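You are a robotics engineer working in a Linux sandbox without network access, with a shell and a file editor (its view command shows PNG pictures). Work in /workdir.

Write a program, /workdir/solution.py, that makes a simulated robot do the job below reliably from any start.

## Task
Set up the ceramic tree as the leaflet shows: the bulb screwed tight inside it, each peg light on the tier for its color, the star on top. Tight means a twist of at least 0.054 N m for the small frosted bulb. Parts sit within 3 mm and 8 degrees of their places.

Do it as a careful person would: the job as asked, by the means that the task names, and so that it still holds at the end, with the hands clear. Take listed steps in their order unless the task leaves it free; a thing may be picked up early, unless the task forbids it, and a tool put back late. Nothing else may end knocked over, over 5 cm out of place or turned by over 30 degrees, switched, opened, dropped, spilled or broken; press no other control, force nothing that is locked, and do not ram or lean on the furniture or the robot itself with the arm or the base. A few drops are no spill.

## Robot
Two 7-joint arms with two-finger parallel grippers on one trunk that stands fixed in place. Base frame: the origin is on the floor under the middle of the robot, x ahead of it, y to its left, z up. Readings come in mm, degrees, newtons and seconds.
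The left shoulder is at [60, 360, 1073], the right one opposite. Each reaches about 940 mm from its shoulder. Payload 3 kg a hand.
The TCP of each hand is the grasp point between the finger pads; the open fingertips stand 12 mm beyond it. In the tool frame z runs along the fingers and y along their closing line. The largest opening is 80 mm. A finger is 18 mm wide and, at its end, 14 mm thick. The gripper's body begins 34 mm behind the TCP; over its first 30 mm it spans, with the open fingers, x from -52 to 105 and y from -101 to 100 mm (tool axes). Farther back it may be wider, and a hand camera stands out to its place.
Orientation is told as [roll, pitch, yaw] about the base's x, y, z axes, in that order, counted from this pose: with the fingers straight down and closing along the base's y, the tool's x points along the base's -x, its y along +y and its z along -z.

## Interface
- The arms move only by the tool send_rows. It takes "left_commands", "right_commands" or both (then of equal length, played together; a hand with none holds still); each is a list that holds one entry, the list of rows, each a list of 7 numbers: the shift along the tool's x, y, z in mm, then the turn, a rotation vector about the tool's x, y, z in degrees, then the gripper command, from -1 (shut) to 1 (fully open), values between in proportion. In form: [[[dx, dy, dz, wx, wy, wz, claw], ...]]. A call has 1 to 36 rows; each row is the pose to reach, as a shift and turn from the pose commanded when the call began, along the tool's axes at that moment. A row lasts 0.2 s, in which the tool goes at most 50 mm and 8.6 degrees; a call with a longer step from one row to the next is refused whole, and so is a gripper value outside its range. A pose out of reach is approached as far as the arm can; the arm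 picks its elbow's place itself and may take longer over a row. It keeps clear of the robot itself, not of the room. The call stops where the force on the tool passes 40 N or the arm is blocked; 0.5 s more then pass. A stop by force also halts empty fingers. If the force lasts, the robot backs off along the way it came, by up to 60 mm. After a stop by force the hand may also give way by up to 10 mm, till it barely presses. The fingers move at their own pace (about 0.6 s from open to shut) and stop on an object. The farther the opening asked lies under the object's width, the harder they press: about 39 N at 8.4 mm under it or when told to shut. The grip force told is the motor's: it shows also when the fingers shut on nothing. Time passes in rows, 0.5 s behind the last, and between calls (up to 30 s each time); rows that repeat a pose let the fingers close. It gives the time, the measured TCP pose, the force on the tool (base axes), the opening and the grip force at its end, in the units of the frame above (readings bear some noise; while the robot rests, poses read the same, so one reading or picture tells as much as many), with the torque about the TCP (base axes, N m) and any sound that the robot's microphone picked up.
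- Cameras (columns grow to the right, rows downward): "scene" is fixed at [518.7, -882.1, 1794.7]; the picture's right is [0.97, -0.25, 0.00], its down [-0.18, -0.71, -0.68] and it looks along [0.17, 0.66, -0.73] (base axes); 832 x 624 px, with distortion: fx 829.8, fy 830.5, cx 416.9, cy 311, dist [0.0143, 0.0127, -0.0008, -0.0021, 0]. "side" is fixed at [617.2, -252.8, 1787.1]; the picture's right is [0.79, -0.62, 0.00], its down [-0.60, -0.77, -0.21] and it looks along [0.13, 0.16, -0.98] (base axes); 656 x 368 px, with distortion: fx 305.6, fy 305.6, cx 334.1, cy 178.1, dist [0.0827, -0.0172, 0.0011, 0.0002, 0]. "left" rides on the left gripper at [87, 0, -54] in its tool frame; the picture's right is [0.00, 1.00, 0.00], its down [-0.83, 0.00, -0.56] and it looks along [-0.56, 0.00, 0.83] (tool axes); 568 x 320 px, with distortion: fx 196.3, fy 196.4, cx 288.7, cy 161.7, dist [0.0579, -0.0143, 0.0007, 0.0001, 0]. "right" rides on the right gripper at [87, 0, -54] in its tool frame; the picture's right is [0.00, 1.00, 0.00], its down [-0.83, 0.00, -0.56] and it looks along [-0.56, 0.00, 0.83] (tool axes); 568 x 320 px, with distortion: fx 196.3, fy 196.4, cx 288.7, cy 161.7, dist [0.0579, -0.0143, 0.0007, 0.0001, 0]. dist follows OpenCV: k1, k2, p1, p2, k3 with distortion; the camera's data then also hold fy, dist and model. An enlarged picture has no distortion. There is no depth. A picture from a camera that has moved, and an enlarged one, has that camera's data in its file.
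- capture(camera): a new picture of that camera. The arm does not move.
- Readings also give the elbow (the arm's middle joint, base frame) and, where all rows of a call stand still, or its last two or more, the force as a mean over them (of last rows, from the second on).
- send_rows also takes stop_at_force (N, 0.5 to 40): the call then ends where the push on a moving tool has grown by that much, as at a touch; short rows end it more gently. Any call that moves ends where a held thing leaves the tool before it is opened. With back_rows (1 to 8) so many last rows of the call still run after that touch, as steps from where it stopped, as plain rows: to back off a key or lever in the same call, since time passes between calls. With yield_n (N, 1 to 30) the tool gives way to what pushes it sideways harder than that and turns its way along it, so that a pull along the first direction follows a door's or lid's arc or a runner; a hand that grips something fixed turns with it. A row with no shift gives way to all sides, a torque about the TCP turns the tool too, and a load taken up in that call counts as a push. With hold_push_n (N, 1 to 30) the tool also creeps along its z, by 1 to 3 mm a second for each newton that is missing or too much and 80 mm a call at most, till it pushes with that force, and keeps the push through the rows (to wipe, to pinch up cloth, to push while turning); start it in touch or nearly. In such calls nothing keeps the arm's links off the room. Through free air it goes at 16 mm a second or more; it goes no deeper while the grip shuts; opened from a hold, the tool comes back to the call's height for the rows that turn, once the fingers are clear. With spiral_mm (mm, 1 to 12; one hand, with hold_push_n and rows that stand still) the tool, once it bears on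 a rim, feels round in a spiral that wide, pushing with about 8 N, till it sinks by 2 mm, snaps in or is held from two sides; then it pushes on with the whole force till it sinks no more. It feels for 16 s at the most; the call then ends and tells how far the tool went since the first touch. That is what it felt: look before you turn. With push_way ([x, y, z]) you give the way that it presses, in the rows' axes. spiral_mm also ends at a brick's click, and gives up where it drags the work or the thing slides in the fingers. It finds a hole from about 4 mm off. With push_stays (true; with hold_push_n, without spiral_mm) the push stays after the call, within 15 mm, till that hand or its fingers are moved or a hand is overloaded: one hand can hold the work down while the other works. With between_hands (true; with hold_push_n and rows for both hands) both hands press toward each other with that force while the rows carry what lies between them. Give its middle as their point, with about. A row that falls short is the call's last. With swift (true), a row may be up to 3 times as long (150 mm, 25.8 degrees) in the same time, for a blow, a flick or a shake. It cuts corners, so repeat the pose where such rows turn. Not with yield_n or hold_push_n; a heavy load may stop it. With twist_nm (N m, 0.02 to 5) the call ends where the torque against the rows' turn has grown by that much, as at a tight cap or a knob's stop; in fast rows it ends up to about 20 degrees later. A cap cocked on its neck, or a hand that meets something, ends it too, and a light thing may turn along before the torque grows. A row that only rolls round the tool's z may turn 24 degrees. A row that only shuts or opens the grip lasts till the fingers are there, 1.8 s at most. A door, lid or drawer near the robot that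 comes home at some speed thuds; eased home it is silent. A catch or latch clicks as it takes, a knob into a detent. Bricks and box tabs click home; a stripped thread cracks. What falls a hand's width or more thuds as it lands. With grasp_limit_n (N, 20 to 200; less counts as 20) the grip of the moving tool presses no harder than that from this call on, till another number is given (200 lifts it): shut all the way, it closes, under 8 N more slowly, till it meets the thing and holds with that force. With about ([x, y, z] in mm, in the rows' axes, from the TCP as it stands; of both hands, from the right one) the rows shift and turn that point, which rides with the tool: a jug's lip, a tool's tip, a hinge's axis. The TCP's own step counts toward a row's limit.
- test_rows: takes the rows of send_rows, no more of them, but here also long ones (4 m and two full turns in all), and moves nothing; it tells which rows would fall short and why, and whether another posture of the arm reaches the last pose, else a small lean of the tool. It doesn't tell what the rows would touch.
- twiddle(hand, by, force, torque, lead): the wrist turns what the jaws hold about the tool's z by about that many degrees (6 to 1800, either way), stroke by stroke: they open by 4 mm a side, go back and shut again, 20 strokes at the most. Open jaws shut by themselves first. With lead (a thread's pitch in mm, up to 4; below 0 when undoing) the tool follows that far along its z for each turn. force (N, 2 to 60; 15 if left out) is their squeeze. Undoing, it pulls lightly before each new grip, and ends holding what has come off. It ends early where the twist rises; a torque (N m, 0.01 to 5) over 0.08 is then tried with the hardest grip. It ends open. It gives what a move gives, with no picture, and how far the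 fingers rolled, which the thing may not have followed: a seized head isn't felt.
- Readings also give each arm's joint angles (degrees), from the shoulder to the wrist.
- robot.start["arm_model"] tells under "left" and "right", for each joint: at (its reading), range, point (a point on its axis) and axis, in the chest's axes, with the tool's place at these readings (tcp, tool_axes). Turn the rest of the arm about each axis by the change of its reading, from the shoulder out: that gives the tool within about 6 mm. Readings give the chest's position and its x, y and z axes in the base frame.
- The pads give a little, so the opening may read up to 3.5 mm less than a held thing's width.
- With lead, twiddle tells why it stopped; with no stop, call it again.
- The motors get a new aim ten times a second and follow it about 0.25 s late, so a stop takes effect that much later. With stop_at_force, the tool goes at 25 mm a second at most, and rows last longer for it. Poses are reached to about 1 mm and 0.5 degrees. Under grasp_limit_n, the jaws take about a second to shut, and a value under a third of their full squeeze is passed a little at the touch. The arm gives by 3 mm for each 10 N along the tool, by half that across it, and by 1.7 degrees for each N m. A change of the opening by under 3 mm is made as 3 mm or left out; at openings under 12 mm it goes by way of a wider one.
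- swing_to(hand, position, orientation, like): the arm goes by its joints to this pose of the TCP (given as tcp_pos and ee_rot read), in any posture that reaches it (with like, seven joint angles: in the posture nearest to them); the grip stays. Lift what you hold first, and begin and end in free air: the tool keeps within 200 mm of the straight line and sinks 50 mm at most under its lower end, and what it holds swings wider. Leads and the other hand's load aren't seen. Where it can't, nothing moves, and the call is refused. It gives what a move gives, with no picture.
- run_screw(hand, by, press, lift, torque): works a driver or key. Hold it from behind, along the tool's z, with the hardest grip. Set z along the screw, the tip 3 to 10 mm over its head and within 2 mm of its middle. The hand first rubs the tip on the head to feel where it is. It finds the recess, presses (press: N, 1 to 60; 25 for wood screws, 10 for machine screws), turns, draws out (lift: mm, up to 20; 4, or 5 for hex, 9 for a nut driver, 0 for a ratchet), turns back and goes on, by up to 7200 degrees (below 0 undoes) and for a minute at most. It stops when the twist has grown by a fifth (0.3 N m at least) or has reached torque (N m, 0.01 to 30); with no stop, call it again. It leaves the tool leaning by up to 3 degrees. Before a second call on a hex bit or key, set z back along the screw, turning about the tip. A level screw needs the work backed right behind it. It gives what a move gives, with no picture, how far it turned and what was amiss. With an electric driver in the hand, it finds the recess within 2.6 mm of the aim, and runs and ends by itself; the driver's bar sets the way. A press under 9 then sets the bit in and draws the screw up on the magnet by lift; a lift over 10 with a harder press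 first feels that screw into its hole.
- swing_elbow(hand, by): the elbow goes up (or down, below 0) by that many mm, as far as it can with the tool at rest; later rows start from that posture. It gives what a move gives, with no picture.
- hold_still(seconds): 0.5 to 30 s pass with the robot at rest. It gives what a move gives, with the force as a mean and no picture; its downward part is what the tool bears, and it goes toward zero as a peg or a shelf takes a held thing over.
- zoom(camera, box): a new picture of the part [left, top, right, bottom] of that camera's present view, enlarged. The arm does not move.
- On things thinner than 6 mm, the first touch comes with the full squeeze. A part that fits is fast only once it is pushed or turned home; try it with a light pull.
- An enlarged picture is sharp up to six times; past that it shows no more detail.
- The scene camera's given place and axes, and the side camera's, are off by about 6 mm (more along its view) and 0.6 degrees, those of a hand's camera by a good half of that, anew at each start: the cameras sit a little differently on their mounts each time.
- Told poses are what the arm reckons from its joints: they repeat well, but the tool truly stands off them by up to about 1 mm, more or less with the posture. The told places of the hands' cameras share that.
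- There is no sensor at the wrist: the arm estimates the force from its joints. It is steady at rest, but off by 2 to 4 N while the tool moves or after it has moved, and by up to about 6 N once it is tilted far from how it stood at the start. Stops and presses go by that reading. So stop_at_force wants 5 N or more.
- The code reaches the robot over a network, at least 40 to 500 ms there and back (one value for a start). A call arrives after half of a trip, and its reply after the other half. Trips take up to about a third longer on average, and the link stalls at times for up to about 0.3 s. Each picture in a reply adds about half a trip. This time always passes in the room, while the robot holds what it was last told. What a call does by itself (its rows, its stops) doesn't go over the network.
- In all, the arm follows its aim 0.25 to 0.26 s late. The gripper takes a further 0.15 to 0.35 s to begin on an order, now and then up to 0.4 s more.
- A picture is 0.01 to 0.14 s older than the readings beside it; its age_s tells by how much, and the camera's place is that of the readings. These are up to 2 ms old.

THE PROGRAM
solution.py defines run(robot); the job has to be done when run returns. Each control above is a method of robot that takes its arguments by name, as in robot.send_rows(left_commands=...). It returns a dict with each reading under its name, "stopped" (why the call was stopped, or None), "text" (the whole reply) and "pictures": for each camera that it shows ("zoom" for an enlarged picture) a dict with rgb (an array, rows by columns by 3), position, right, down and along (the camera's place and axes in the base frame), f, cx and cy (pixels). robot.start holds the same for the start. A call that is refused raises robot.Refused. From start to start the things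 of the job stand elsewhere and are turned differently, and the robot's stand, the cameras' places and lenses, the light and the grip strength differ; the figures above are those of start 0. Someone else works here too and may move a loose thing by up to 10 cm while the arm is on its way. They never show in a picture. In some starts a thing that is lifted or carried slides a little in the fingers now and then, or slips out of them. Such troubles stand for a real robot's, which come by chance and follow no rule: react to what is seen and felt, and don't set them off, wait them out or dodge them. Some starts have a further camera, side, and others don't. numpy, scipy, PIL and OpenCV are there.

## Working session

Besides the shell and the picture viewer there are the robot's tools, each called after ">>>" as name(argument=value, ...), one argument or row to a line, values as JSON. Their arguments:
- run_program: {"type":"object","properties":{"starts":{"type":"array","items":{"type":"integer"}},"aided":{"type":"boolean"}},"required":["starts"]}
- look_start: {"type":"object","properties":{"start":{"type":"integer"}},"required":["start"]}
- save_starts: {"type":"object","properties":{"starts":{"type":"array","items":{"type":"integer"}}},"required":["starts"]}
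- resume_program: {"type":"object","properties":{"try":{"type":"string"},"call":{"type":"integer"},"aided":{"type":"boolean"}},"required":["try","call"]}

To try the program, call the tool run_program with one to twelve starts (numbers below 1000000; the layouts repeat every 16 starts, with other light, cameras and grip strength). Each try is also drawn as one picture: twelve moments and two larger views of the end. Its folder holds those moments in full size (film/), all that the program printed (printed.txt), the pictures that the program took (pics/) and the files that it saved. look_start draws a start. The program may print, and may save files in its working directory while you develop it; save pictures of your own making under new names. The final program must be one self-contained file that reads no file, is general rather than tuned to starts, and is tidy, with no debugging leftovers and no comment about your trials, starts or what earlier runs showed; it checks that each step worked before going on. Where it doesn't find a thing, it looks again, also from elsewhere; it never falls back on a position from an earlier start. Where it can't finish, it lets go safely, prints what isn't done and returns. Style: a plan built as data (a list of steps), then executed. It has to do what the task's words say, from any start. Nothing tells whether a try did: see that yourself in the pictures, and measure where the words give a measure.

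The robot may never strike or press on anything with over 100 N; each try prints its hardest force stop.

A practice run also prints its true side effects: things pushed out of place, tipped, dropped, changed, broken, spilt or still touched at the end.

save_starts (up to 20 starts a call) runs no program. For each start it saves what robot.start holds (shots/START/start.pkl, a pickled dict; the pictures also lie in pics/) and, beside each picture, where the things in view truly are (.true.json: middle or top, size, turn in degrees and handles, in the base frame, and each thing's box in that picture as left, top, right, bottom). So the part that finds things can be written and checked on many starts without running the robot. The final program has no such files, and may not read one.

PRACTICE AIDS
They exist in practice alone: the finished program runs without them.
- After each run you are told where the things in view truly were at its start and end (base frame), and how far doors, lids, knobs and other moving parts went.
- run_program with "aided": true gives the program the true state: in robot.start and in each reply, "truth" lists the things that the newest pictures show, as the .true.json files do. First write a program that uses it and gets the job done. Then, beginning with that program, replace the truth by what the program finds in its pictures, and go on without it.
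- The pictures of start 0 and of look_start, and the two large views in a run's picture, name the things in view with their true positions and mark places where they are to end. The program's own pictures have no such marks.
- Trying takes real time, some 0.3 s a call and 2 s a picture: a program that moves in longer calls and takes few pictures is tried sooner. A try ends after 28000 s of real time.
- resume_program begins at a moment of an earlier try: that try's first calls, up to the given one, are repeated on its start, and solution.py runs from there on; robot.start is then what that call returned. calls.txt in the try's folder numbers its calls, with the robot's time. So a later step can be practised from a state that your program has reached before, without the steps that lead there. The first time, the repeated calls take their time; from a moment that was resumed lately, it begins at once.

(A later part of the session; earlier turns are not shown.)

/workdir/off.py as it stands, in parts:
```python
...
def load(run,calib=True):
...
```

```bash
cd /workdir; cat x2.py; python3 - <<'E'
import pickle, numpy as np
np.set_printoptions(precision=1, suppress=True, linewidth=200)
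L=pickle.load(open('runs/019_start3/log.pkl','rb'))
for h,tag,cmd,meas,clock,F,J in L:
    cmd=np.array(cmd);meas=np.array(meas)
    from scipy.spatial.transform import Rotation as R
    print(h[0],f'{tag:6s}',cmd[:3,3],'err',meas[:3,3]-cmd[:3,3],'rot',R.from_matrix(meas[:3,:3]@cmd[:3,:3].T).as_rotvec(degrees=True),'t %.1f'%clock,'F',np.array(F))
E
```

```text
def run(robot):
    np.set_printoptions(precision=1, suppress=True, linewidth=200)
    import pickle
    rng = np.random.default_rng(1); LOG = []
    for name, pos, ori in (("left", (728, 168, 1040), (0, -26, -99)), ("right", (700, -40, 1000), (0, -26, 60))):
        h = Hand(robot, name); h.opening = 30
        cmd = [h.tool.copy()]
        def go(target, step, tail, tag):
            poses = [*h.path([cmd[0], target], step, 8.0)] + [target] * tail
            while poses:
                real = h.tool; h.tool = cmd[0]; rows = h.rows(poses[:36]); h.tool = real
                r = h.send(rows); cmd[0] = poses[len(rows) - 1]; poses = poses[len(rows):]
            LOG.append((name, tag, target, h.tool, r['clock'], h.reading('contact_force'), h.reading('joint angles')))
        base = tool_frame(pos, ori)
        go(shifted(h.tool, (1110 - h.tool[2, 3]) * UP), 40, 2, 'up'); go(shifted(base, 60 * UP), 40, 2, 'big')
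        for k in range(10):
            go(backed(base, 10, 52, 32), 30, 2, 'away')
            go(base, 20, 2, 'lead')
            if k % 2: go(base, 20, 2, 'wait'); go(base, 20, 6, 'wait2')
            g = shifted(base, rng.normal(size=3) * [1, 1, .5])
            go(g, 10, 2, 'fix')
            if k % 2: go(g, 20, 2, 'wait'); go(g, 20, 6, 'wait2')
            go(shifted(g, -8 * UP), 3, 2, 'down')
            go(shifted(g, -8 * UP), 3, 2, 'wait')
            base = shifted(base, rng.normal(size=3) * [6, 6, 2]) @ frame(yaw=rng.normal() * 4)
        go(h.home, 40, 2, 'big')
    pickle.dump(LOG, open('log.pkl', 'wb'))
l up     [ 543.5  260.1 1110. ] err [-0.4 -0.2  0.3] rot [-0.  -0.2 -0.1] t 1.2 F [ 2.3  0.2 -1.2]
l big    [ 728.  168. 1100.] err [-0.5  0.2 -0.4] rot [ 0.1 -0.1  0. ] t 6.1 F [ 1.2 -0.2  0.3]
l away   [ 730.9  186.2 1101. ] err [-0.3  0.3 -0.3] rot [ 0.1 -0.1  0. ] t 7.3 F [ 1.6 -0.9  0.6]
l lead   [ 728.  168. 1040.] err [-0.3  0.   0.5] rot [ 0.1 -0.1  0. ] t 9.2 F [ 1.7 -0.6 -0.4]
l fix    [ 728.3  168.8 1040.2] err [-0.   0.4  0.1] rot [ 0.1 -0.1  0. ] t 10.4 F [ 1.  -0.4 -0.7]
l down   [ 728.3  168.8 1032.2] err [0.1 0.6 0.2] rot [ 0.1 -0.1  0. ] t 12.3 F [ 1.6 -0.8  0.5]
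l wait   [ 728.3  168.8 1032.2] err [0.1 0.6 0.3] rot [ 0.1 -0.1  0. ] t 13.5 F [ 1.3 -0.7  0.6]
l away   [ 723.1  191.6 1101.9] err [-0.8  0.7 -0.1] rot [-0.2 -0.3  0.2] t 15.2 F [ 1.6 -1.1  0.5]
l lead   [ 720.2  173.4 1040.9] err [-0.3 -0.1  0. ] rot [-0.2 -0.3  0.2] t 17.2 F [2.2 0.3 0.6]
l wait   [ 720.2  173.4 1040.9] err [-0.3 -0.   0.1] rot [-0.2 -0.3  0.2] t 18.4 F [2.1 0.4 0.5]
l wait2  [ 720.2  173.4 1040.9] err [-0.3 -0.   0.1] rot [-0.2 -0.3  0.2] t 20.3 F [2.3 0.3 0.6]
l fix    [ 720.8  173.8 1041. ] err [ 0.1 -0.1 -0.1] rot [-0.2 -0.3  0.2] t 21.5 F [2.3 0.2 0.4]
l wait   [ 720.8  173.8 1041. ] err [ 0.1 -0.1 -0. ] rot [-0.2 -0.3  0.2] t 22.6 F [2.3 0.2 0.6]
l wait2  [ 720.8  173.8 1041. ] err [ 0.1 -0.1 -0. ] rot [-0.2 -0.3  0.2] t 24.6 F [2.3 0.2 0.5]
l down   [ 720.8  173.8 1033. ] err [0.2 0.  0.2] rot [-0.2 -0.3  0.2] t 26.5 F [ 0.9 -0.3  1.3]
l wait   [ 720.8  173.8 1033. ] err [0.2 0.  0.3] rot [-0.2 -0.3  0.2] t 27.7 F [ 0.6 -0.3  1.1]
l away   [ 723.2  194.9 1100.4] err [-0.2  0.3 -0.2] rot [ 0.1 -0.3  0.1] t 29.4 F [ 1.9 -0.3  1. ]
l lead   [ 720.4  176.7 1039.4] err [-0.4  0.2 -0.2] rot [ 0.1 -0.3  0.1] t 31.4 F [ 1.5 -0.8  0.5]
l fix    [ 719.9  177.3 1039.4] err [0.1 0.7 0.2] rot [ 0.1 -0.3  0.1] t 32.5 F [ 1.4 -0.9  0.7]
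l down   [ 719.9  177.3 1031.4] err [-0.1  0.7 -0.2] rot [ 0.1 -0.3  0.1] t 34.5 F [ 1.9 -1.4  1. ]
l wait   [ 719.9  177.3 1031.4] err [-0.1  0.7 -0.2] rot [ 0.1 -0.3  0.1] t 35.6 F [ 1.9 -1.4  1.3]
l away   [ 721.5  190.2 1099.9] err [-0.3 -0.2  0. ] rot [ 0.1 -0.2  0.1] t 37.4 F [ 2.7 -1.2 -0.4]
l lead   [ 718.6  172.  1038.9] err [ 0.   0.5 -0.1] rot [ 0.1 -0.1  0.1] t 39.4 F [ 2.2 -0.6  0.9]
l wait   [ 718.6  172.  1038.9] err [-0.1  0.5 -0. ] rot [ 0.1 -0.1  0.1] t 40.5 F [ 2.2 -0.3  1. ]
l wait2  [ 718.6  172.  1038.9] err [-0.1  0.5 -0. ] rot [ 0.1 -0.1  0.1] t 42.5 F [ 2.1 -0.5  1.1]
l fix    [ 718.3  173.3 1039.4] err [ 0.1  0.5 -0.4] rot [ 0.1 -0.1  0.1] t 43.6 F [ 2.3 -0.8  0.6]
l wait   [ 718.3  173.3 1039.4] err [ 0.1  0.5 -0.4] rot [ 0.1 -0.1  0.1] t 44.8 F [ 2.7 -0.7  0.6]
l wait2  [ 718.3  173.3 1039.4] err [ 0.1  0.5 -0.4] rot [ 0.1 -0.1  0.1] t 46.7 F [ 2.4 -0.9  0.4]
l down   [ 718.3  173.3 1031.4] err [0.3 0.2 0.1] rot [ 0.1 -0.1  0.1] t 48.7 F [ 0.8 -1.2  1.5]
l wait   [ 718.3  173.3 1031.4] err [0.3 0.2 0.2] rot [ 0.1 -0.1  0.1] t 49.8 F [ 1.  -1.1  1.6]
l away   [ 705.2  178.9 1099.5] err [-0.4 -0.1  0.5] rot [-0.2 -0.3 -0.1] t 51.6 F [ 1.9 -0.7 -0.2]
l lead   [ 702.3  160.7 1038.6] err [-0.4  0.4 -0.4] rot [-0.2 -0.3 -0.1] t 53.5 F [1.5 0.  1.1]
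l fix    [ 702.5  160.9 1039.6] err [-0.5 -0.  -0.4] rot [-0.2 -0.3 -0.1] t 54.7 F [1.5 0.4 0.2]
l down   [ 702.5  160.9 1031.6] err [-0.4  0.3 -0.4] rot [-0.2 -0.3 -0.1] t 56.6 F [1.6 1.2 0.7]
l wait   [ 702.5  160.9 1031.6] err [-0.4  0.3 -0.3] rot [-0.2 -0.3 -0.1] t 57.8 F [1.8 1.1 0.7]
l away   [ 698.5  176.6 1103.6] err [-0.1  0.3 -0.1] rot [ 0.1 -0.   0.2] t 59.5 F [ 2.1  0.5 -1.1]
l lead   [ 695.7  158.4 1042.6] err [-0.4  0.3  0.1] rot [ 0.1 -0.   0.2] t 61.5 F [ 2.9 -0.6  0.1]
l wait   [ 695.7  158.4 1042.6] err [-0.4  0.3  0.2] rot [ 0.1 -0.   0.2] t 62.7 F [ 2.9 -0.7  0.2]
l wait2  [ 695.7  158.4 1042.6] err [-0.4  0.3  0.1] rot [ 0.1 -0.   0.2] t 64.6 F [ 2.7 -0.7  0.1]
l fix    [ 696.3  157.9 1041.8] err [ 0.1  0.6 -0.1] rot [ 0.1 -0.   0.2] t 65.8 F [ 1.5 -1.3  0.5]
l wait   [ 696.3  157.9 1041.8] err [ 0.1  0.6 -0.1] rot [ 0.1 -0.   0.2] t 66.9 F [ 1.6 -1.2  0.6]
l wait2  [ 696.3  157.9 1041.8] err [ 0.1  0.6 -0.1] rot [ 0.1 -0.   0.2] t 68.9 F [ 1.6 -1.3  0.5]
l down   [ 696.3  157.9 1033.8] err [-0.6  0.7 -0. ] rot [ 0.1 -0.   0.2] t 70.8 F [ 2.2 -0.5  0. ]
l wait   [ 696.3  157.9 1033.8] err [-0.6  0.7 -0. ] rot [ 0.1 -0.   0.2] t 72.0 F [ 2.2 -0.6  0.1]
l away   [ 699.5  177.3 1101.2] err [ 0.1 -0.3 -0.3] rot [ 0.1 -0.   0. ] t 73.7 F [ 1.2 -0.4  0.4]
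l lead   [ 696.7  159.1 1040.2] err [-0.6  0.  -0.2] rot [ 0.1 -0.   0. ] t 75.7 F [1.3 0.2 1.1]
l fix    [ 696.6  158.1 1040.1] err [-0.3  0.2 -0.1] rot [ 0.1 -0.   0. ] t 76.8 F [ 1.1 -0.4  0.5]
l down   [ 696.6  158.1 1032.1] err [ 0.1  0.3 -0.1] rot [ 0.1 -0.   0. ] t 78.8 F [ 2.  -0.5  0. ]
l wait   [ 696.6  158.1 1032.1] err [ 0.1  0.3 -0. ] rot [ 0.1 -0.   0. ] t 80.0 F [ 2.2 -0.5 -0.1]
l away   [ 700.1  177.5 1100.2] err [-0.2  0.3 -0.1] rot [0.1 0.  0.1] t 81.7 F [ 1.7 -0.6 -0.6]
l lead   [ 697.2  159.3 1039.2] err [-0.3  0.4 -0.1] rot [ 0.1 -0.1  0.2] t 83.7 F [ 1.3 -1.2  0.8]
l wait   [ 697.2  159.3 1039.2] err [-0.4  0.4 -0.1] rot [0.1 0.  0.1] t 84.8 F [ 1.3 -1.1  0.7]
l wait2  [ 697.2  159.3 1039.2] err [-0.4  0.4 -0.1] rot [0.1 0.  0.1] t 86.8 F [ 1.3 -1.   1. ]
l fix    [ 698.1  159.6 1038.8] err [-0.  -0.   0.2] rot [0.1 0.  0.1] t 87.9 F [ 0.6 -0.8  0. ]
l wait   [ 698.1  159.6 1038.8] err [-0.  -0.   0.2] rot [0.1 0.  0.1] t 89.1 F [ 0.8 -0.8 -0.1]
l wait2  [ 698.1  159.6 1038.8] err [-0.  -0.   0.2] rot [0.1 0.  0.1] t 91.0 F [ 1.  -0.8  0. ]
l down   [ 698.1  159.6 1030.8] err [-0. -0.  0.] rot [0.1 0.  0.1] t 93.0 F [ 2.2 -1.6  0.3]
l wait   [ 698.1  159.6 1030.8] err [-0.  -0.   0.1] rot [0.1 0.  0.1] t 94.1 F [ 2.2 -1.7  0. ]
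l away   [ 704.5  174.5 1101.9] err [-0.   0.4 -0.2] rot [ 0.1 -0.2 -0.2] t 95.9 F [ 2.4 -0.3 -0.7]
l lead   [ 701.6  156.3 1040.9] err [ 0.1  0.3 -0.3] rot [ 0.1 -0.2 -0.2] t 97.8 F [ 2.1 -0.5  0.7]
l fix    [ 702.5  156.3 1040.3] err [ 0.2  0.4 -0.6] rot [ 0.1 -0.2 -0.2] t 99.0 F [ 1.5 -0.7  0.9]
l down   [ 702.5  156.3 1032.3] err [ 0.4  0.6 -0. ] rot [ 0.1 -0.2 -0.2] t 101.0 F [ 1.7 -0.5  1.1]
l wait   [ 702.5  156.3 1032.3] err [ 0.4  0.6 -0. ] rot [ 0.1 -0.2 -0.2] t 102.1 F [ 1.5 -0.6  1.2]
l away   [ 702.6  174.8 1102.5] err [-0.2  0.6 -0.6] rot [-0.1 -0.2 -0.1] t 103.9 F [ 2.1 -0.7 -0.3]
l lead   [ 699.7  156.6 1041.5] err [-0.3  0.1 -0.3] rot [-0.1 -0.2 -0.2] t 105.8 F [1.7 0.5 0.6]
l wait   [ 699.7  156.6 1041.5] err [-0.2  0.2 -0.3] rot [-0.1 -0.2 -0.1] t 107.0 F [1.6 0.5 0.6]
l wait2  [ 699.7  156.6 1041.5] err [-0.2  0.2 -0.3] rot [-0.1 -0.2 -0.1] t 108.9 F [1.7 0.4 0.3]
l fix    [ 698.6  156.8 1041.2] err [-0.2 -0.1  0.2] rot [-0.1 -0.2 -0.1] t 110.1 F [1.6 0.1 0.4]
l wait   [ 698.6  156.8 1041.2] err [-0.1 -0.1  0.1] rot [-0.1 -0.2 -0.1] t 111.2 F [1.7 0.1 0.4]
l wait2  [ 698.6  156.8 1041.2] err [-0.1 -0.1  0.1] rot [-0.1 -0.2 -0.1] t 113.2 F [1.7 0.3 0.6]
l down   [ 698.6  156.8 1033.2] err [ 0.1 -0.2 -0.4] rot [-0.1 -0.2 -0.1] t 115.1 F [ 1.7 -0.3  0.4]
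l wait   [ 698.6  156.8 1033.2] err [ 0.1 -0.1 -0.3] rot [-0.1 -0.2 -0.1] t 116.3 F [ 1.9 -0.3  0.4]
l big    [ 490.1  449.9 1103. ] err [ 0.   0.1 -0.6] rot [-0.1 -0.   0.2] t 120.8 F [ 0.2  0.  -0.9]
r up     [ 603.6 -317.7 1110. ] err [-0.1  0.4 -0.3] rot [ 0.  -0.2  0. ] t 122.2 F [ 0.  -2.1  0.4]
r big    [ 700.  -40. 1060.] err [0.2 0.8 0.3] rot [ 0.1  0.  -0.1] t 125.8 F [ 2.5 -1.3 -0.3]
r away   [ 690.8  -55.9 1061. ] err [-0.1  0.2 -0.3] rot [ 0.1  0.  -0.1] t 126.9 F [ 0.9 -1.8  1.4]
r lead   [ 700.  -40. 1000.] err [0.5 0.  0. ] rot [ 0.1  0.  -0.1] t 128.9 F [-0.7 -0.3  2.2]
r fix    [701.2 -40.3 999.6] err [0.2 0.3 0.4] rot [ 0.1  0.  -0.1] t 130.0 F [-0.3 -2.6  2.4]
r down   [701.2 -40.3 991.6] err [0.4 0.4 0.1] rot [ 0.1  0.  -0.1] t 132.0 F [ 2.  -1.3 -0.3]
r wait   [701.2 -40.3 991.6] err [0.4 0.4 0.2] rot [ 0.1  0.  -0.1] t 133.1 F [ 1.9 -1.3 -0.3]
r away   [ 695.3  -54.4 1062.8] err [-0.   0.5 -0.3] rot [ 0.3  0.  -0.1] t 134.9 F [ 1.3 -0.8  0. ]
r lead   [ 704.5  -38.5 1001.8] err [-0.1  0.7 -0.3] rot [ 0.3  0.  -0.1] t 136.8 F [ 1.5 -1.   1.2]
r wait   [ 704.5  -38.5 1001.8] err [-0.   0.6 -0.1] rot [ 0.2 -0.  -0.1] t 138.0 F [ 1.5 -1.1  1. ]
r wait2  [ 704.5  -38.5 1001.8] err [-0.   0.6 -0.2] rot [ 0.2 -0.  -0.1] t 139.9 F [ 1.3 -1.   1.3]
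r fix    [ 703.   -38.6 1001.6] err [0.6 0.3 0.2] rot [ 0.2 -0.  -0.1] t 141.1 F [ 0.8 -0.7 -0.3]
r wait   [ 703.   -38.6 1001.6] err [0.6 0.4 0.1] rot [ 0.3  0.  -0.1] t 142.2 F [ 0.9 -0.6 -0.4]
r wait2  [ 703.   -38.6 1001.6] err [0.6 0.4 0.1] rot [ 0.2 -0.  -0.1] t 144.2 F [ 0.9 -0.7 -0.3]
r down   [703.  -38.6 993.6] err [-0.   0.5  0.4] rot [ 0.2 -0.  -0.1] t 146.2 F [ 0.4 -3.7 -0.4]
r wait   [703.  -38.6 993.6] err [-0.   0.5  0.4] rot [ 0.2 -0.  -0.1] t 147.3 F [ 0.3 -3.5 -0.5]
r away   [ 700.   -53.3 1059.5] err [-0.2  0.4  0.2] rot [-0.1 -0.1 -0.1] t 149.1 F [ 0.9 -1.1 -1.9]
r lead   [709.2 -37.3 998.5] err [0.1 0.2 0.5] rot [-0.1 -0.1 -0.1] t 151.0 F [ 0.4 -1.7  0.1]
r fix    [710.  -36.6 998.2] err [0.1 0.6 0.5] rot [-0.   0.  -0.1] t 152.2 F [-0.6 -3.1 -0.7]
r down   [710.  -36.6 990.2] err [0.4 0.7 0.1] rot [-0.   0.  -0.1] t 154.1 F [ 2.2 -1.9  0.8]
r wait   [710.  -36.6 990.2] err [0.4 0.7 0.1] rot [-0.1 -0.1 -0.1] t 155.3 F [ 2.3 -1.8  0.7]
r away   [ 700.   -50.6 1060.5] err [0.2 0.4 0.1] rot [ 0.  -0.  -0.1] t 157.0 F [ 2.  -1.9 -1.4]
r lead   [709.2 -34.6 999.5] err [-0.1  0.4  0. ] rot [ 0.  -0.  -0.1] t 159.0 F [-0.4 -2.   0.2]
r wait   [709.2 -34.6 999.5] err [-0.1  0.4  0.1] rot [ 0.  -0.  -0.1] t 160.1 F [-0.6 -2.   0.4]
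r wait2  [709.2 -34.6 999.5] err [-0.1  0.4  0.1] rot [ 0.  -0.  -0.1] t 162.1 F [-0.6 -1.9  0.3]
r fix    [709.4 -34.7 999.3] err [-0.3  0.5  0.3] rot [ 0.  -0.  -0.1] t 163.2 F [-0.7 -1.9  0.3]
r wait   [709.4 -34.7 999.3] err [-0.3  0.5  0.3] rot [ 0.  -0.  -0.1] t 164.4 F [-0.5 -1.7  0.4]
r wait2  [709.4 -34.7 999.3] err [-0.3  0.5  0.3] rot [ 0.  -0.  -0.1] t 166.3 F [-0.5 -1.8  0.3]
r down   [709.4 -34.7 991.3] err [0.7 0.5 0.2] rot [ 0.  -0.  -0.1] t 168.3 F [ 2.4 -0.8  0.7]
r wait   [709.4 -34.7 991.3] err [0.7 0.5 0.2] rot [ 0.  -0.  -0.1] t 169.4 F [ 2.4 -0.8  0.6]
r away   [ 706.3  -64.1 1060.2] err [0.1 0.6 0.5] rot [-0.  -0.1  0.1] t 171.2 F [-0.4 -1.5 -0.2]
r lead   [715.5 -48.1 999.2] err [0.3 0.5 0.3] rot [-0.  -0.1  0.1] t 173.2 F [ 1.6 -0.9  0.6]
r fix    [714.1 -47.8 998.9] err [ 0.8  0.3 -0.3] rot [-0.  -0.1  0.1] t 174.3 F [ 1.6 -0.1 -0.4]
r down   [714.1 -47.8 990.9] err [0.6 0.4 0.8] rot [-0.  -0.1  0.1] t 176.3 F [ 2.3 -2.9  0.9]
r wait   [714.1 -47.8 990.9] err [ 0.7  0.2 -0.2] rot [-0.  -0.1  0.1] t 177.4 F [ 1.7 -1.8  0.8]
r away   [ 711.5  -64.8 1061.5] err [ 0.   0.4 -0.2] rot [-0.1 -0.1  0.2] t 179.2 F [ 1.4 -0.6 -0.5]
r lead   [ 720.7  -48.9 1000.5] err [0.  0.8 0.5] rot [-0.1 -0.1  0.2] t 181.1 F [ 0.3 -3.2  1.7]
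r wait   [ 720.7  -48.9 1000.5] err [0.  0.7 0.5] rot [-0.1 -0.1  0.2] t 182.3 F [ 0.2 -3.   1.8]
r wait2  [ 720.7  -48.9 1000.5] err [0.  0.8 0.5] rot [-0.1 -0.1  0.2] t 184.2 F [ 0.3 -2.9  1.6]
r fix    [721.1 -49.8 999.8] err [-0.2  0.5 -0.2] rot [-0.1 -0.1  0.2] t 185.4 F [ 0.2 -1.7  1.2]
r wait   [721.1 -49.8 999.8] err [-0.2  0.5 -0.1] rot [-0.1 -0.1  0.2] t 186.6 F [ 0.3 -1.7  1.4]
r wait2  [721.1 -49.8 999.8] err [-0.2  0.5 -0.1] rot [-0.1 -0.1  0.2] t 188.5 F [ 0.2 -1.7  1.4]
r down   [721.1 -49.8 991.8] err [0.1 0.5 0.5] rot [-0.1 -0.1  0.2] t 190.5 F [ 0.7 -0.6  1.2]
r wait   [721.1 -49.8 991.8] err [0.1 0.5 0.6] rot [-0.1 -0.1  0.2] t 191.6 F [ 0.7 -0.6  1.1]
r away   [ 722.   -65.5 1060.1] err [0.2 0.4 0.3] rot [-0.2 -0.2  0.2] t 193.4 F [ 3.6 -0.8  0.8]
r lead   [731.2 -49.6 999.2] err [ 0.5  0.6 -0.3] rot [ 0.  -0.  -0.1] t 195.3 F [ 0.8 -0.9  1.1]
r fix    [731.  -48.7 999.2] err [ 0.3  0.9 -0.3] rot [ 0.  -0.  -0.1] t 196.5 F [ 1.9 -1.  -0.2]
r down   [731.  -48.7 991.2] err [0.5 0.9 0.2] rot [ 0.  -0.  -0.1] t 198.4 F [-0.2 -1.5  0.9]
r wait   [731.  -48.7 991.2] err [0.5 0.9 0.3] rot [ 0.  -0.  -0.1] t 199.6 F [-0.3 -1.5  0.8]
r away   [ 722.1  -69.8 1061.1] err [0.2 0.4 0.2] rot [-0.   0.1 -0.3] t 201.3 F [-0.2 -0.2 -0.9]
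r lead   [ 731.3  -53.9 1000.1] err [ 0.   0.6 -0.1] rot [-0.   0.1 -0.3] t 203.3 F [ 0.9 -2.7  1.7]
r wait   [ 731.3  -53.9 1000.1] err [0.  0.5 0. ] rot [-0.   0.1 -0.3] t 204.4 F [ 1.  -2.7  1.8]
r wait2  [ 731.3  -53.9 1000.1] err [0.  0.5 0. ] rot [-0.   0.1 -0.3] t 206.4 F [ 1.  -2.8  1.8]
r fix    [731.9 -52.3 999.3] err [ 0.5  1.  -0.1] rot [-0.   0.1 -0.3] t 207.6 F [-0.4 -0.4  0.8]
r wait   [731.9 -52.3 999.3] err [ 0.5  0.9 -0.1] rot [-0.   0.1 -0.3] t 208.7 F [-0.3 -0.5  0.8]
r wait2  [731.9 -52.3 999.3] err [ 0.5  1.  -0.1] rot [-0.   0.1 -0.3] t 210.7 F [-0.4 -0.4  1.1]
r down   [731.9 -52.3 991.3] err [0.5 0.8 0.4] rot [-0.   0.1 -0.3] t 212.6 F [-0.7 -3.   0. ]
r wait   [731.9 -52.3 991.3] err [0.5 0.8 0.4] rot [-0.   0.1 -0.3] t 213.8 F [-0.6 -3.   0. ]
r away   [ 707.3  -66.1 1066.2] err [-0.2  0.7 -0.3] rot [0.2 0.1 0. ] t 215.7 F [ 1.4 -1.8  0.9]
r lead   [ 716.5  -50.2 1005.2] err [0.1 0.7 0.1] rot [0.2 0.1 0.1] t 217.7 F [ 1.2 -1.8  0.8]
r fix    [ 715.2  -49.6 1004.8] err [ 0.4  0.2 -0.3] rot [0.2 0.1 0.1] t 218.8 F [ 1.1 -0.3  1.7]
r down   [715.2 -49.6 996.8] err [ 0.3  1.2 -0.4] rot [0.2 0.1 0.1] t 220.8 F [ 1.6 -1.4  1.4]
r wait   [715.2 -49.6 996.8] err [ 0.4  1.1 -0.3] rot [0.2 0.1 0.1] t 221.9 F [ 1.6 -1.3  1.2]
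r away   [ 704.2  -68.2 1067.2] err [-0.   0.5  0.4] rot [ 0.2  0.  -0. ] t 223.7 F [ 0.  -1.3 -0.7]
r lead   [ 713.4  -52.2 1006.2] err [0.6 0.3 0.1] rot [ 0.2  0.  -0. ] t 225.6 F [-1.1 -0.9  1.5]
r wait   [ 713.4  -52.2 1006.2] err [0.6 0.2 0.2] rot [ 0.2  0.  -0. ] t 226.8 F [-1.2 -0.9  1.4]
r wait2  [ 713.4  -52.2 1006.2] err [0.6 0.3 0.1] rot [ 0.2  0.  -0. ] t 228.8 F [-1.2 -0.9  1.5]
r fix    [ 713.7  -52.4 1005.8] err [ 0.2  0.3 -0.4] rot [ 0.2  0.  -0. ] t 229.9 F [ 0.9 -0.7  0.9]
r wait   [ 713.7  -52.4 1005.8] err [ 0.2  0.3 -0.3] rot [ 0.2  0.  -0. ] t 231.1 F [ 1.  -0.9  0.8]
r wait2  [ 713.7  -52.4 1005.8] err [ 0.2  0.3 -0.3] rot [ 0.2  0.  -0. ] t 233.0 F [ 0.9 -1.1  0.9]
r down   [713.7 -52.4 997.8] err [0.2 0.3 0.1] rot [ 0.2  0.  -0. ] t 235.0 F [ 1.1 -2.5  0.1]
r wait   [713.7 -52.4 997.8] err [0.2 0.3 0.2] rot [ 0.2  0.  -0. ] t 236.1 F [ 1.2 -2.5  0.1]
r big    [ 490.1 -450.1 1103. ] err [-0.3  0.8 -0.5] rot [-0.2  0.1  0. ] t 240.7 F [-0.6 -1.6 -1. ]
```

```bash
cd /workdir; cat rv.py bench.py t43.py lg.sh ed.py; for d in runs/018_*; do echo $d; grep -E "MOVE .* (bulb|stand)" $d/dbg.txt | cut -c1-190 | head -8; done
```

```text
"""offline replay of views saved by dbg.py"""
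import sys,time,pickle,glob,json,os
exec(''.join(open(f).read() for f in sorted(glob.glob('src/*.py'))))
from PIL import Image,ImageDraw
from mont import mont
np.set_printoptions(precision=1,suppress=True,linewidth=190)
def kind(n):
    k=[c for c in('red','yellow','blue','stand','star','bulb') if c in n];return k[0] if k else 'tree'
HH={'stand':24,'tree':98.5,'star':29.5,'bulb':26.5}
class Run:
    def __init__(s,r):
        s.dir=glob.glob(f'runs/{r}*')[0] if not os.path.isdir(f'runs/{r}') else f'runs/{r}';s.d=pickle.load(open(s.dir+'/dbg.pkl','rb'));s.e={e['n']:e for e in s.d['views']}
        s.files=dict(zip(s.e,sorted(glob.glob(s.dir+'/pics/*_zoom.png'),key=lambda f:int(os.path.basename(f).split('_')[0]))))
    def view(s,n):
        e=s.e[n];f=s.files[n];j=json.load(open(f[:-3]+'json'));rgb=np.array(Image.open(f).convert('RGB'))
        v=View(dict(rgb=rgb,f=j.get('f',j.get('fx')),cx=j['cx'],cy=j['cy']),e['camera'],e['tool'],e['gain'],e['opening'],e['load']);v.raw=rgb;v.n=n;v.e=e;return v
    def parts(s,n):
        L=s.e[n]['parts'];P=[Part(k,p) for k,p,b in L]
        for p,(_,_,b) in zip(P,L): p.base=None if b is None else P[b]
        return P
    def ground(s):
        g=Ground.__new__(Ground);g.__dict__.update(s.d['ground']);B=[]
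        for b in g.boards: x=Board.__new__(Board);x.__dict__.update(b);B.append(x)
        g.boards=B;return g
    def err(s,n,k,pose):
        c=carry(pose,HH.get(k,19.5)*UP);T=[t for t in s.e[n]['truth'] if kind(t['name'])==k]
        if not T: return None
        t=min(T,key=lambda t:norm(c-t['centre']));return c-t['centre']
def show(v,name,edges=(),hulls=(),S=1,pts=()):
    im=Image.fromarray(v.raw);im=im.resize((int(im.width*S),int(im.height*S)),Image.LANCZOS);d=ImageDraw.Draw(im)
    for c,P,n in edges:
        for p in v.project(P): d.point(tuple((p+.5)*S),fill=(255,0,255))
    for P in hulls:
        H=cv2.convexHull(v.project(P).astype(np.float32))[:,0];d.polygon([tuple((p+.5)*S) for p in H],outline=(0,255,255))
    for P in pts:
        p=(v.project(np.array(P))+.5)*S;d.ellipse([*(p-1.5),*(p+1.5)],fill=(0,255,0))
    d.text((3,3),str(v.n),fill=(255,255,0));im.save(f'tmp/{name}.png');return f'tmp/{name}.png'
def sheet(files,cols=2,out='tmp/m.png'):
    I=[Image.open(f) for f in files];w,h=max(i.width for i in I),max(i.height for i in I);M=Image.new('RGB',(w*cols,h*-(-len(I)//cols)))
    for k,i in enumerate(I): M.paste(i,(k%cols*w,k//cols*h))
    M.save(out)
if __name__=='__main__':
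    R=Run(sys.argv[1]);N=list(map(int,sys.argv[2].split(',')));S=float(sys.argv[3]) if len(sys.argv)>3 else 1
    sheet([show(R.view(n),f'v{n}',S=S,hulls=hulls_of([p for p in R.parts(n) if p.kind in sys.argv[4].split(',')]) if len(sys.argv)>4 else ()) for n in N],2 if S>.6 else 3)
from rv import *
import re
def cases(runs,who,kinds):
    for r in runs:
        R=Run(r)
        for l in open(R.dir+'/dbg.txt'):
            m=re.search(r'fit (\w+) (\w+) \[([\d, ]+)\]',l)
            if m and m[1] in who and m[2] in kinds:
                N=list(map(int,m[3].split(',')));V=[R.view(n) for n in N];P=R.parts(N[-1]);v=V[-1]
                c=[p for p in P if p.kind==m[2]]
                part=P[v.e['held']] if m[1]=='check_load' else min(c,key=lambda p:norm(v.project(p.middle)-[284,160])+1e3*(v.scale(p.middle)>v.f/5))
                yield R,N,V,P,part
RUNS=[os.path.basename(d) for d in sorted(glob.glob('runs/017*'))]
import re,glob,sys,numpy as np
np.set_printoptions(precision=1,suppress=True,linewidth=190)
def vec(s,key): 
    m=re.search(key+r' \[([^\]]*)\]',s); return np.array(m.group(1).split(),float) if m else None
rows={}
for r in sorted(sum((glob.glob(f'runs/{a}*') for a in sys.argv[1:]),[])):
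    cur=None
    for l in open(r+'/dbg.txt'):
        if 'MOVE' in l:
            cur=None
            if ' seat ' in l:
                V=[np.array(x.split(),float) for x in re.findall(r'\[([^\]]*)\]',l)[1:]]
                cur=dict(kind=l.split()[l.split().index('MOVE')+2],hand=l.split()[l.split().index('MOVE')+1],yaw=V[3][2],pitch=V[3][1],loads=[],base=[],n=l[1:5],lying='lying' in l,ho=[])
        elif cur and 'fit check_load' in l: cur['loads'].append((vec(l,'moved'),vec(l,'ERR')))
        elif cur and cur['loads'] and 'fit locate' in l: cur['base'].append((vec(l,'moved'),vec(l,'ERR')))
        elif cur and 'HEIGHT_OVER' in l: cur['ho'].append(float(l.split()[-1]))
        elif cur and 'fit sits_well' in l and len(cur['loads'])>1 and cur['loads'][1][1] is not None:
            y=np.radians(cur['yaw']);A=np.array([[np.cos(y),np.sin(y),0],[-np.sin(y),np.cos(y),0],[0,0,1]])
            seat=vec(l,'ERR')-vec(l,'moved') if cur['kind']!='bulb' else cur['base'][1][1]
            held=cur['loads'][1][1];prior=cur['loads'][0][1]-cur['loads'][0][0];mv=cur['loads'][0][0]+cur['loads'][1][0]
            k=cur['kind'] if cur['kind'] in('bulb','star') else 'peg'
            rows.setdefault(k,[]).append(np.r_[A@(held-seat),A@mv,A@held,A@seat])
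            if k!='peg' or '-v' in sys.argv or abs((A@(held-seat))[:2]).max()>1.7: print(r[5:],cur['n'],cur['hand'][0],cur['kind'],'L' if cur['lying'] else ' ',cur['pitch'],'rel',A@(held-seat),'inhand moved',A@mv,'held',A@held,'seat',A@seat,cur['ho'])
            cur=None
for k,v in rows.items(): v=np.array(v);print(k,len(v),'mean',v.mean(0),'\n     sd',v.std(0))
#!/bin/bash
awk -v a=$2 -v b=$3 '{n=substr($0,2,4)+0} n>=a&&n<=b' runs/$1*/dbg.txt | grep -v "^\[.*\]       [a-z]* \[.*tilt [0-9]* " | grep -v "      miss" | cut -c1-${W:-200}
def sub(f,a,b):
    f='src/'+[x for x in __import__('os').listdir('src') if x.startswith(f)][0]
    s=open(f).read();assert s.count(a)==1,(f,s.count(a),a);open(f,'w').write(s.replace(a,b))
def cut(f,a,b,new):
    f='src/'+[x for x in __import__('os').listdir('src') if x.startswith(f)][0]
    s=open(f).read();assert s.count(a)==1,(f,s.count(a),a);i=s.index(a);j=s.index(b,i+1) if b else len(s);open(f,'w').write(s[:i]+new+s[j:])
runs/018_start1600
[ 129  252.1] MOVE left stand park up [852.4  10.1 801. ] [  0.  -38.  -23.8] -> [670.  50. 801.] [  0. -38. -90.] cost 0.80 skew 0.0 w 22
[ 146  278.8] MOVE left bulb park lying [639.4 361.2 775.7] [  -0.8   -5.  -101.4] -> [716.8 436.8 766.8] [  0. -20. -45.] cost 3.95 skew 0.0 w 53
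[ 196  380.2] MOVE left bulb park lying [715.4 444.6 764.5] [ 0.  -1.1 47.1] -> [600.  440.  765.2] [ 0.  0. 30.] cost 3.31 skew 0 w 22
[ 217  417.5] MOVE left bulb seat lying [601.9 438.1 766. ] [ 0.  44.2 27.9] -> [671.1  55.8 823.7] [  0.  -45.  -89.5] cost 2.51 skew 0.0 w 22
[ 298  574.6] MOVE right bulb park up [671.1  50.4 827.7] [  0.   0. 150.] -> [671.1  50.4 827.7] [  0.   0. 150.] cost 0.12 skew 0.0 w 22
[ 366  736.2] MOVE left bulb park up [666.9  61.4 827.7] [0. 0. 0.] -> [666.9  61.4 827.7] [0. 0. 0.] cost 0.12 skew 0.0 w 22
[ 440  906.4] MOVE left stand park up [655.8  71.3 798.7] [  0.    0.  -59.3] -> [670.   50.  798.7] [  0.   0. -60.] cost 0.00 skew 0.0 w 22
[ 456  933.2] MOVE left bulb park up [671.6  50.3 826.4] [  0.   0. -45.] -> [671.6  50.3 826.4] [  0.   0. -45.] cost 0.47 skew 0.0 w 22
runs/018_start1603
[  48   94.5] MOVE left stand park up [846.6  75.1 801.4] [  0.  -30.  -42.3] -> [700.  110.  801.4] [  0. -30. -60.] cost 0.33 skew 0.0 w 22
[  67  127.6] MOVE right bulb park lying [598.4 189.1 765.6] [ 0.4  0.6 53.2] -> [ 703.  -297.   765.3] [ 0.  0. 45.] cost 5.82 skew -30 w 11.4
[ 104  196.0] MOVE right bulb park lying [ 714.6 -267.   765.2] [-0.  -0.2 51.4] -> [ 720.  -380.   765.3] [ 0.  0. 45.] cost 3.07 skew 0 w 22
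[ 124  227.9] MOVE right bulb seat lying [ 721.8 -382.4  767.9] [ 0.  36.9 44.2] -> [701.1 105.4 823.9] [  0.  -53.  105.1] cost 3.71 skew 0.0 w 22
[ 145  266.6] MOVE left bulb park up [699.4 112.9 831.1] [ 0.  0. -0.] -> [699.4 112.9 831.1] [0. 0. 0.] cost 0.11 skew 0.0 w 22
runs/018_start1605
[ 228  479.7] MOVE left stand park up [821.2 116.8 801.3] [  0.  -15.  -60.5] -> [769.9 110.  801.3] [ -0. -15. -60.] cost 0.15 skew 0.0 w 22
[ 245  503.0] MOVE left bulb park lying [763.8 237.  765.7] [-0.  -0.  75.4] -> [599.9 200.  765.7] [0. 0. 0.] cost 6.54 skew -30 w 22
[ 291  610.8] MOVE left bulb park lying [794.9 247.8 769.3] [  -6.4   35.7 -102.3] -> [599.9 200.  767.4] [   0.   20. -150.] cost 7.79 skew -45 w 22
[ 336  715.8] MOVE left bulb park lying [806.2 243.2 767.6] [-3.6 -6.2 85.4] -> [599.9 200.  765.7] [  0.   0. -30.] cost 6.29 skew -30 w 22
[ 379  814.0] MOVE left bulb park lying [820.2 239.2 770.1] [   0.    35.8 -116.7] -> [599.9 200.  767.7] [ 0. 30. 60.] cost 3.70 skew 0.0 w 22
[ 404  871.4] MOVE left bulb seat lying [601.1 200.5 766.5] [-0.  37.1 60.3] -> [766.6 105.1 824.3] [ -0.  -53.   45.2] cost 3.13 skew 0.0 w 22
[ 466  994.8] MOVE left bulb park up [769.5 108.  828.3] [ 0.  0. -0.] -> [769.5 108.  828.3] [0. 0. 0.] cost 0.12 skew 0.0 w 22
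runs/018_start1606
[  50  102.8] MOVE left stand park up [846.5  15.6 800. ] [  0. -38. -25.] -> [739.9  30.  800. ] [ -0. -38. -60.] cost 0.61 skew 0.0 w 22
[  66  129.3] MOVE left bulb park lying [568.9 323.  765.6] [0.3 5.  5.8] -> [618.7 424.3 765.7] [-0. 20. 15.] cost 3.73 skew 0.0 w 53
[  87  168.2] MOVE left bulb seat lying [633.3 422.  766.1] [ -0.   45.3 -75.3] -> [739.8  34.4 822.6] [  0.  -45.  -74.9] cost 1.95 skew 0.0 w 22
[ 107  204.3] MOVE left bulb park up [740.7  29.4 827.3] [0. 0. 0.] -> [740.7  29.4 827.3] [0. 0. 0.] cost 0.12 skew 0.0 w 22
runs/018_start1607
[  30   59.5] MOVE left bulb park lying [707.5  68.5 764.5] [  0.   -0.1 -82.4] -> [599.9  40.  764.8] [   0.    0. -120.] cost 3.02 skew 0 w 22
[  56  112.9] MOVE left bulb park lying [646.1  73.6 764.6] [ -0.    0.1 -41.3] -> [599.9 200.  764.8] [ 0.  0. 60.] cost 3.52 skew 0 w 22
[  81  167.3] MOVE left stand park up [861.1  96.  800.6] [  0.  -30.  -24.5] -> [729.9  80.  800.6] [  0. -30. -60.] cost 0.37 skew 0.0 w 22
[  98  194.0] MOVE left bulb seat lying [599.5 199.9 767.1] [ 0.  37.1 60. ] -> [724.2  76.9 823.9] [  0.  -53.   29.8] cost 2.48 skew 0.0 w 22
[ 118  228.0] MOVE left bulb park up [730.   80.5 830.4] [0. 0. 0.] -> [730.   80.5 830.4] [0. 0. 0.] cost 0.10 skew 0.0 w 22
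runs/018_start1612
[  64  117.0] MOVE left stand park up [828.3  48.9 800.5] [  0.  -22.  -27.7] -> [770.1  80.  800.5] [  0. -22. -30.] cost 0.23 skew 0.0 w 22
[  81  141.4] MOVE left bulb seat lying [590.4 423.4 766.4] [   0.    45.  -107.9] -> [767.1  82.9 822.1] [  0.  -45.  -44.9] cost 2.70 skew 0.0 w 22
[ 101  177.4] MOVE left bulb park up [770.7  78.1 826. ] [ 0.  0. -0.] -> [770.7  78.1 826. ] [0. 0. 0.] cost 0.11 skew 0.0 w 22
```

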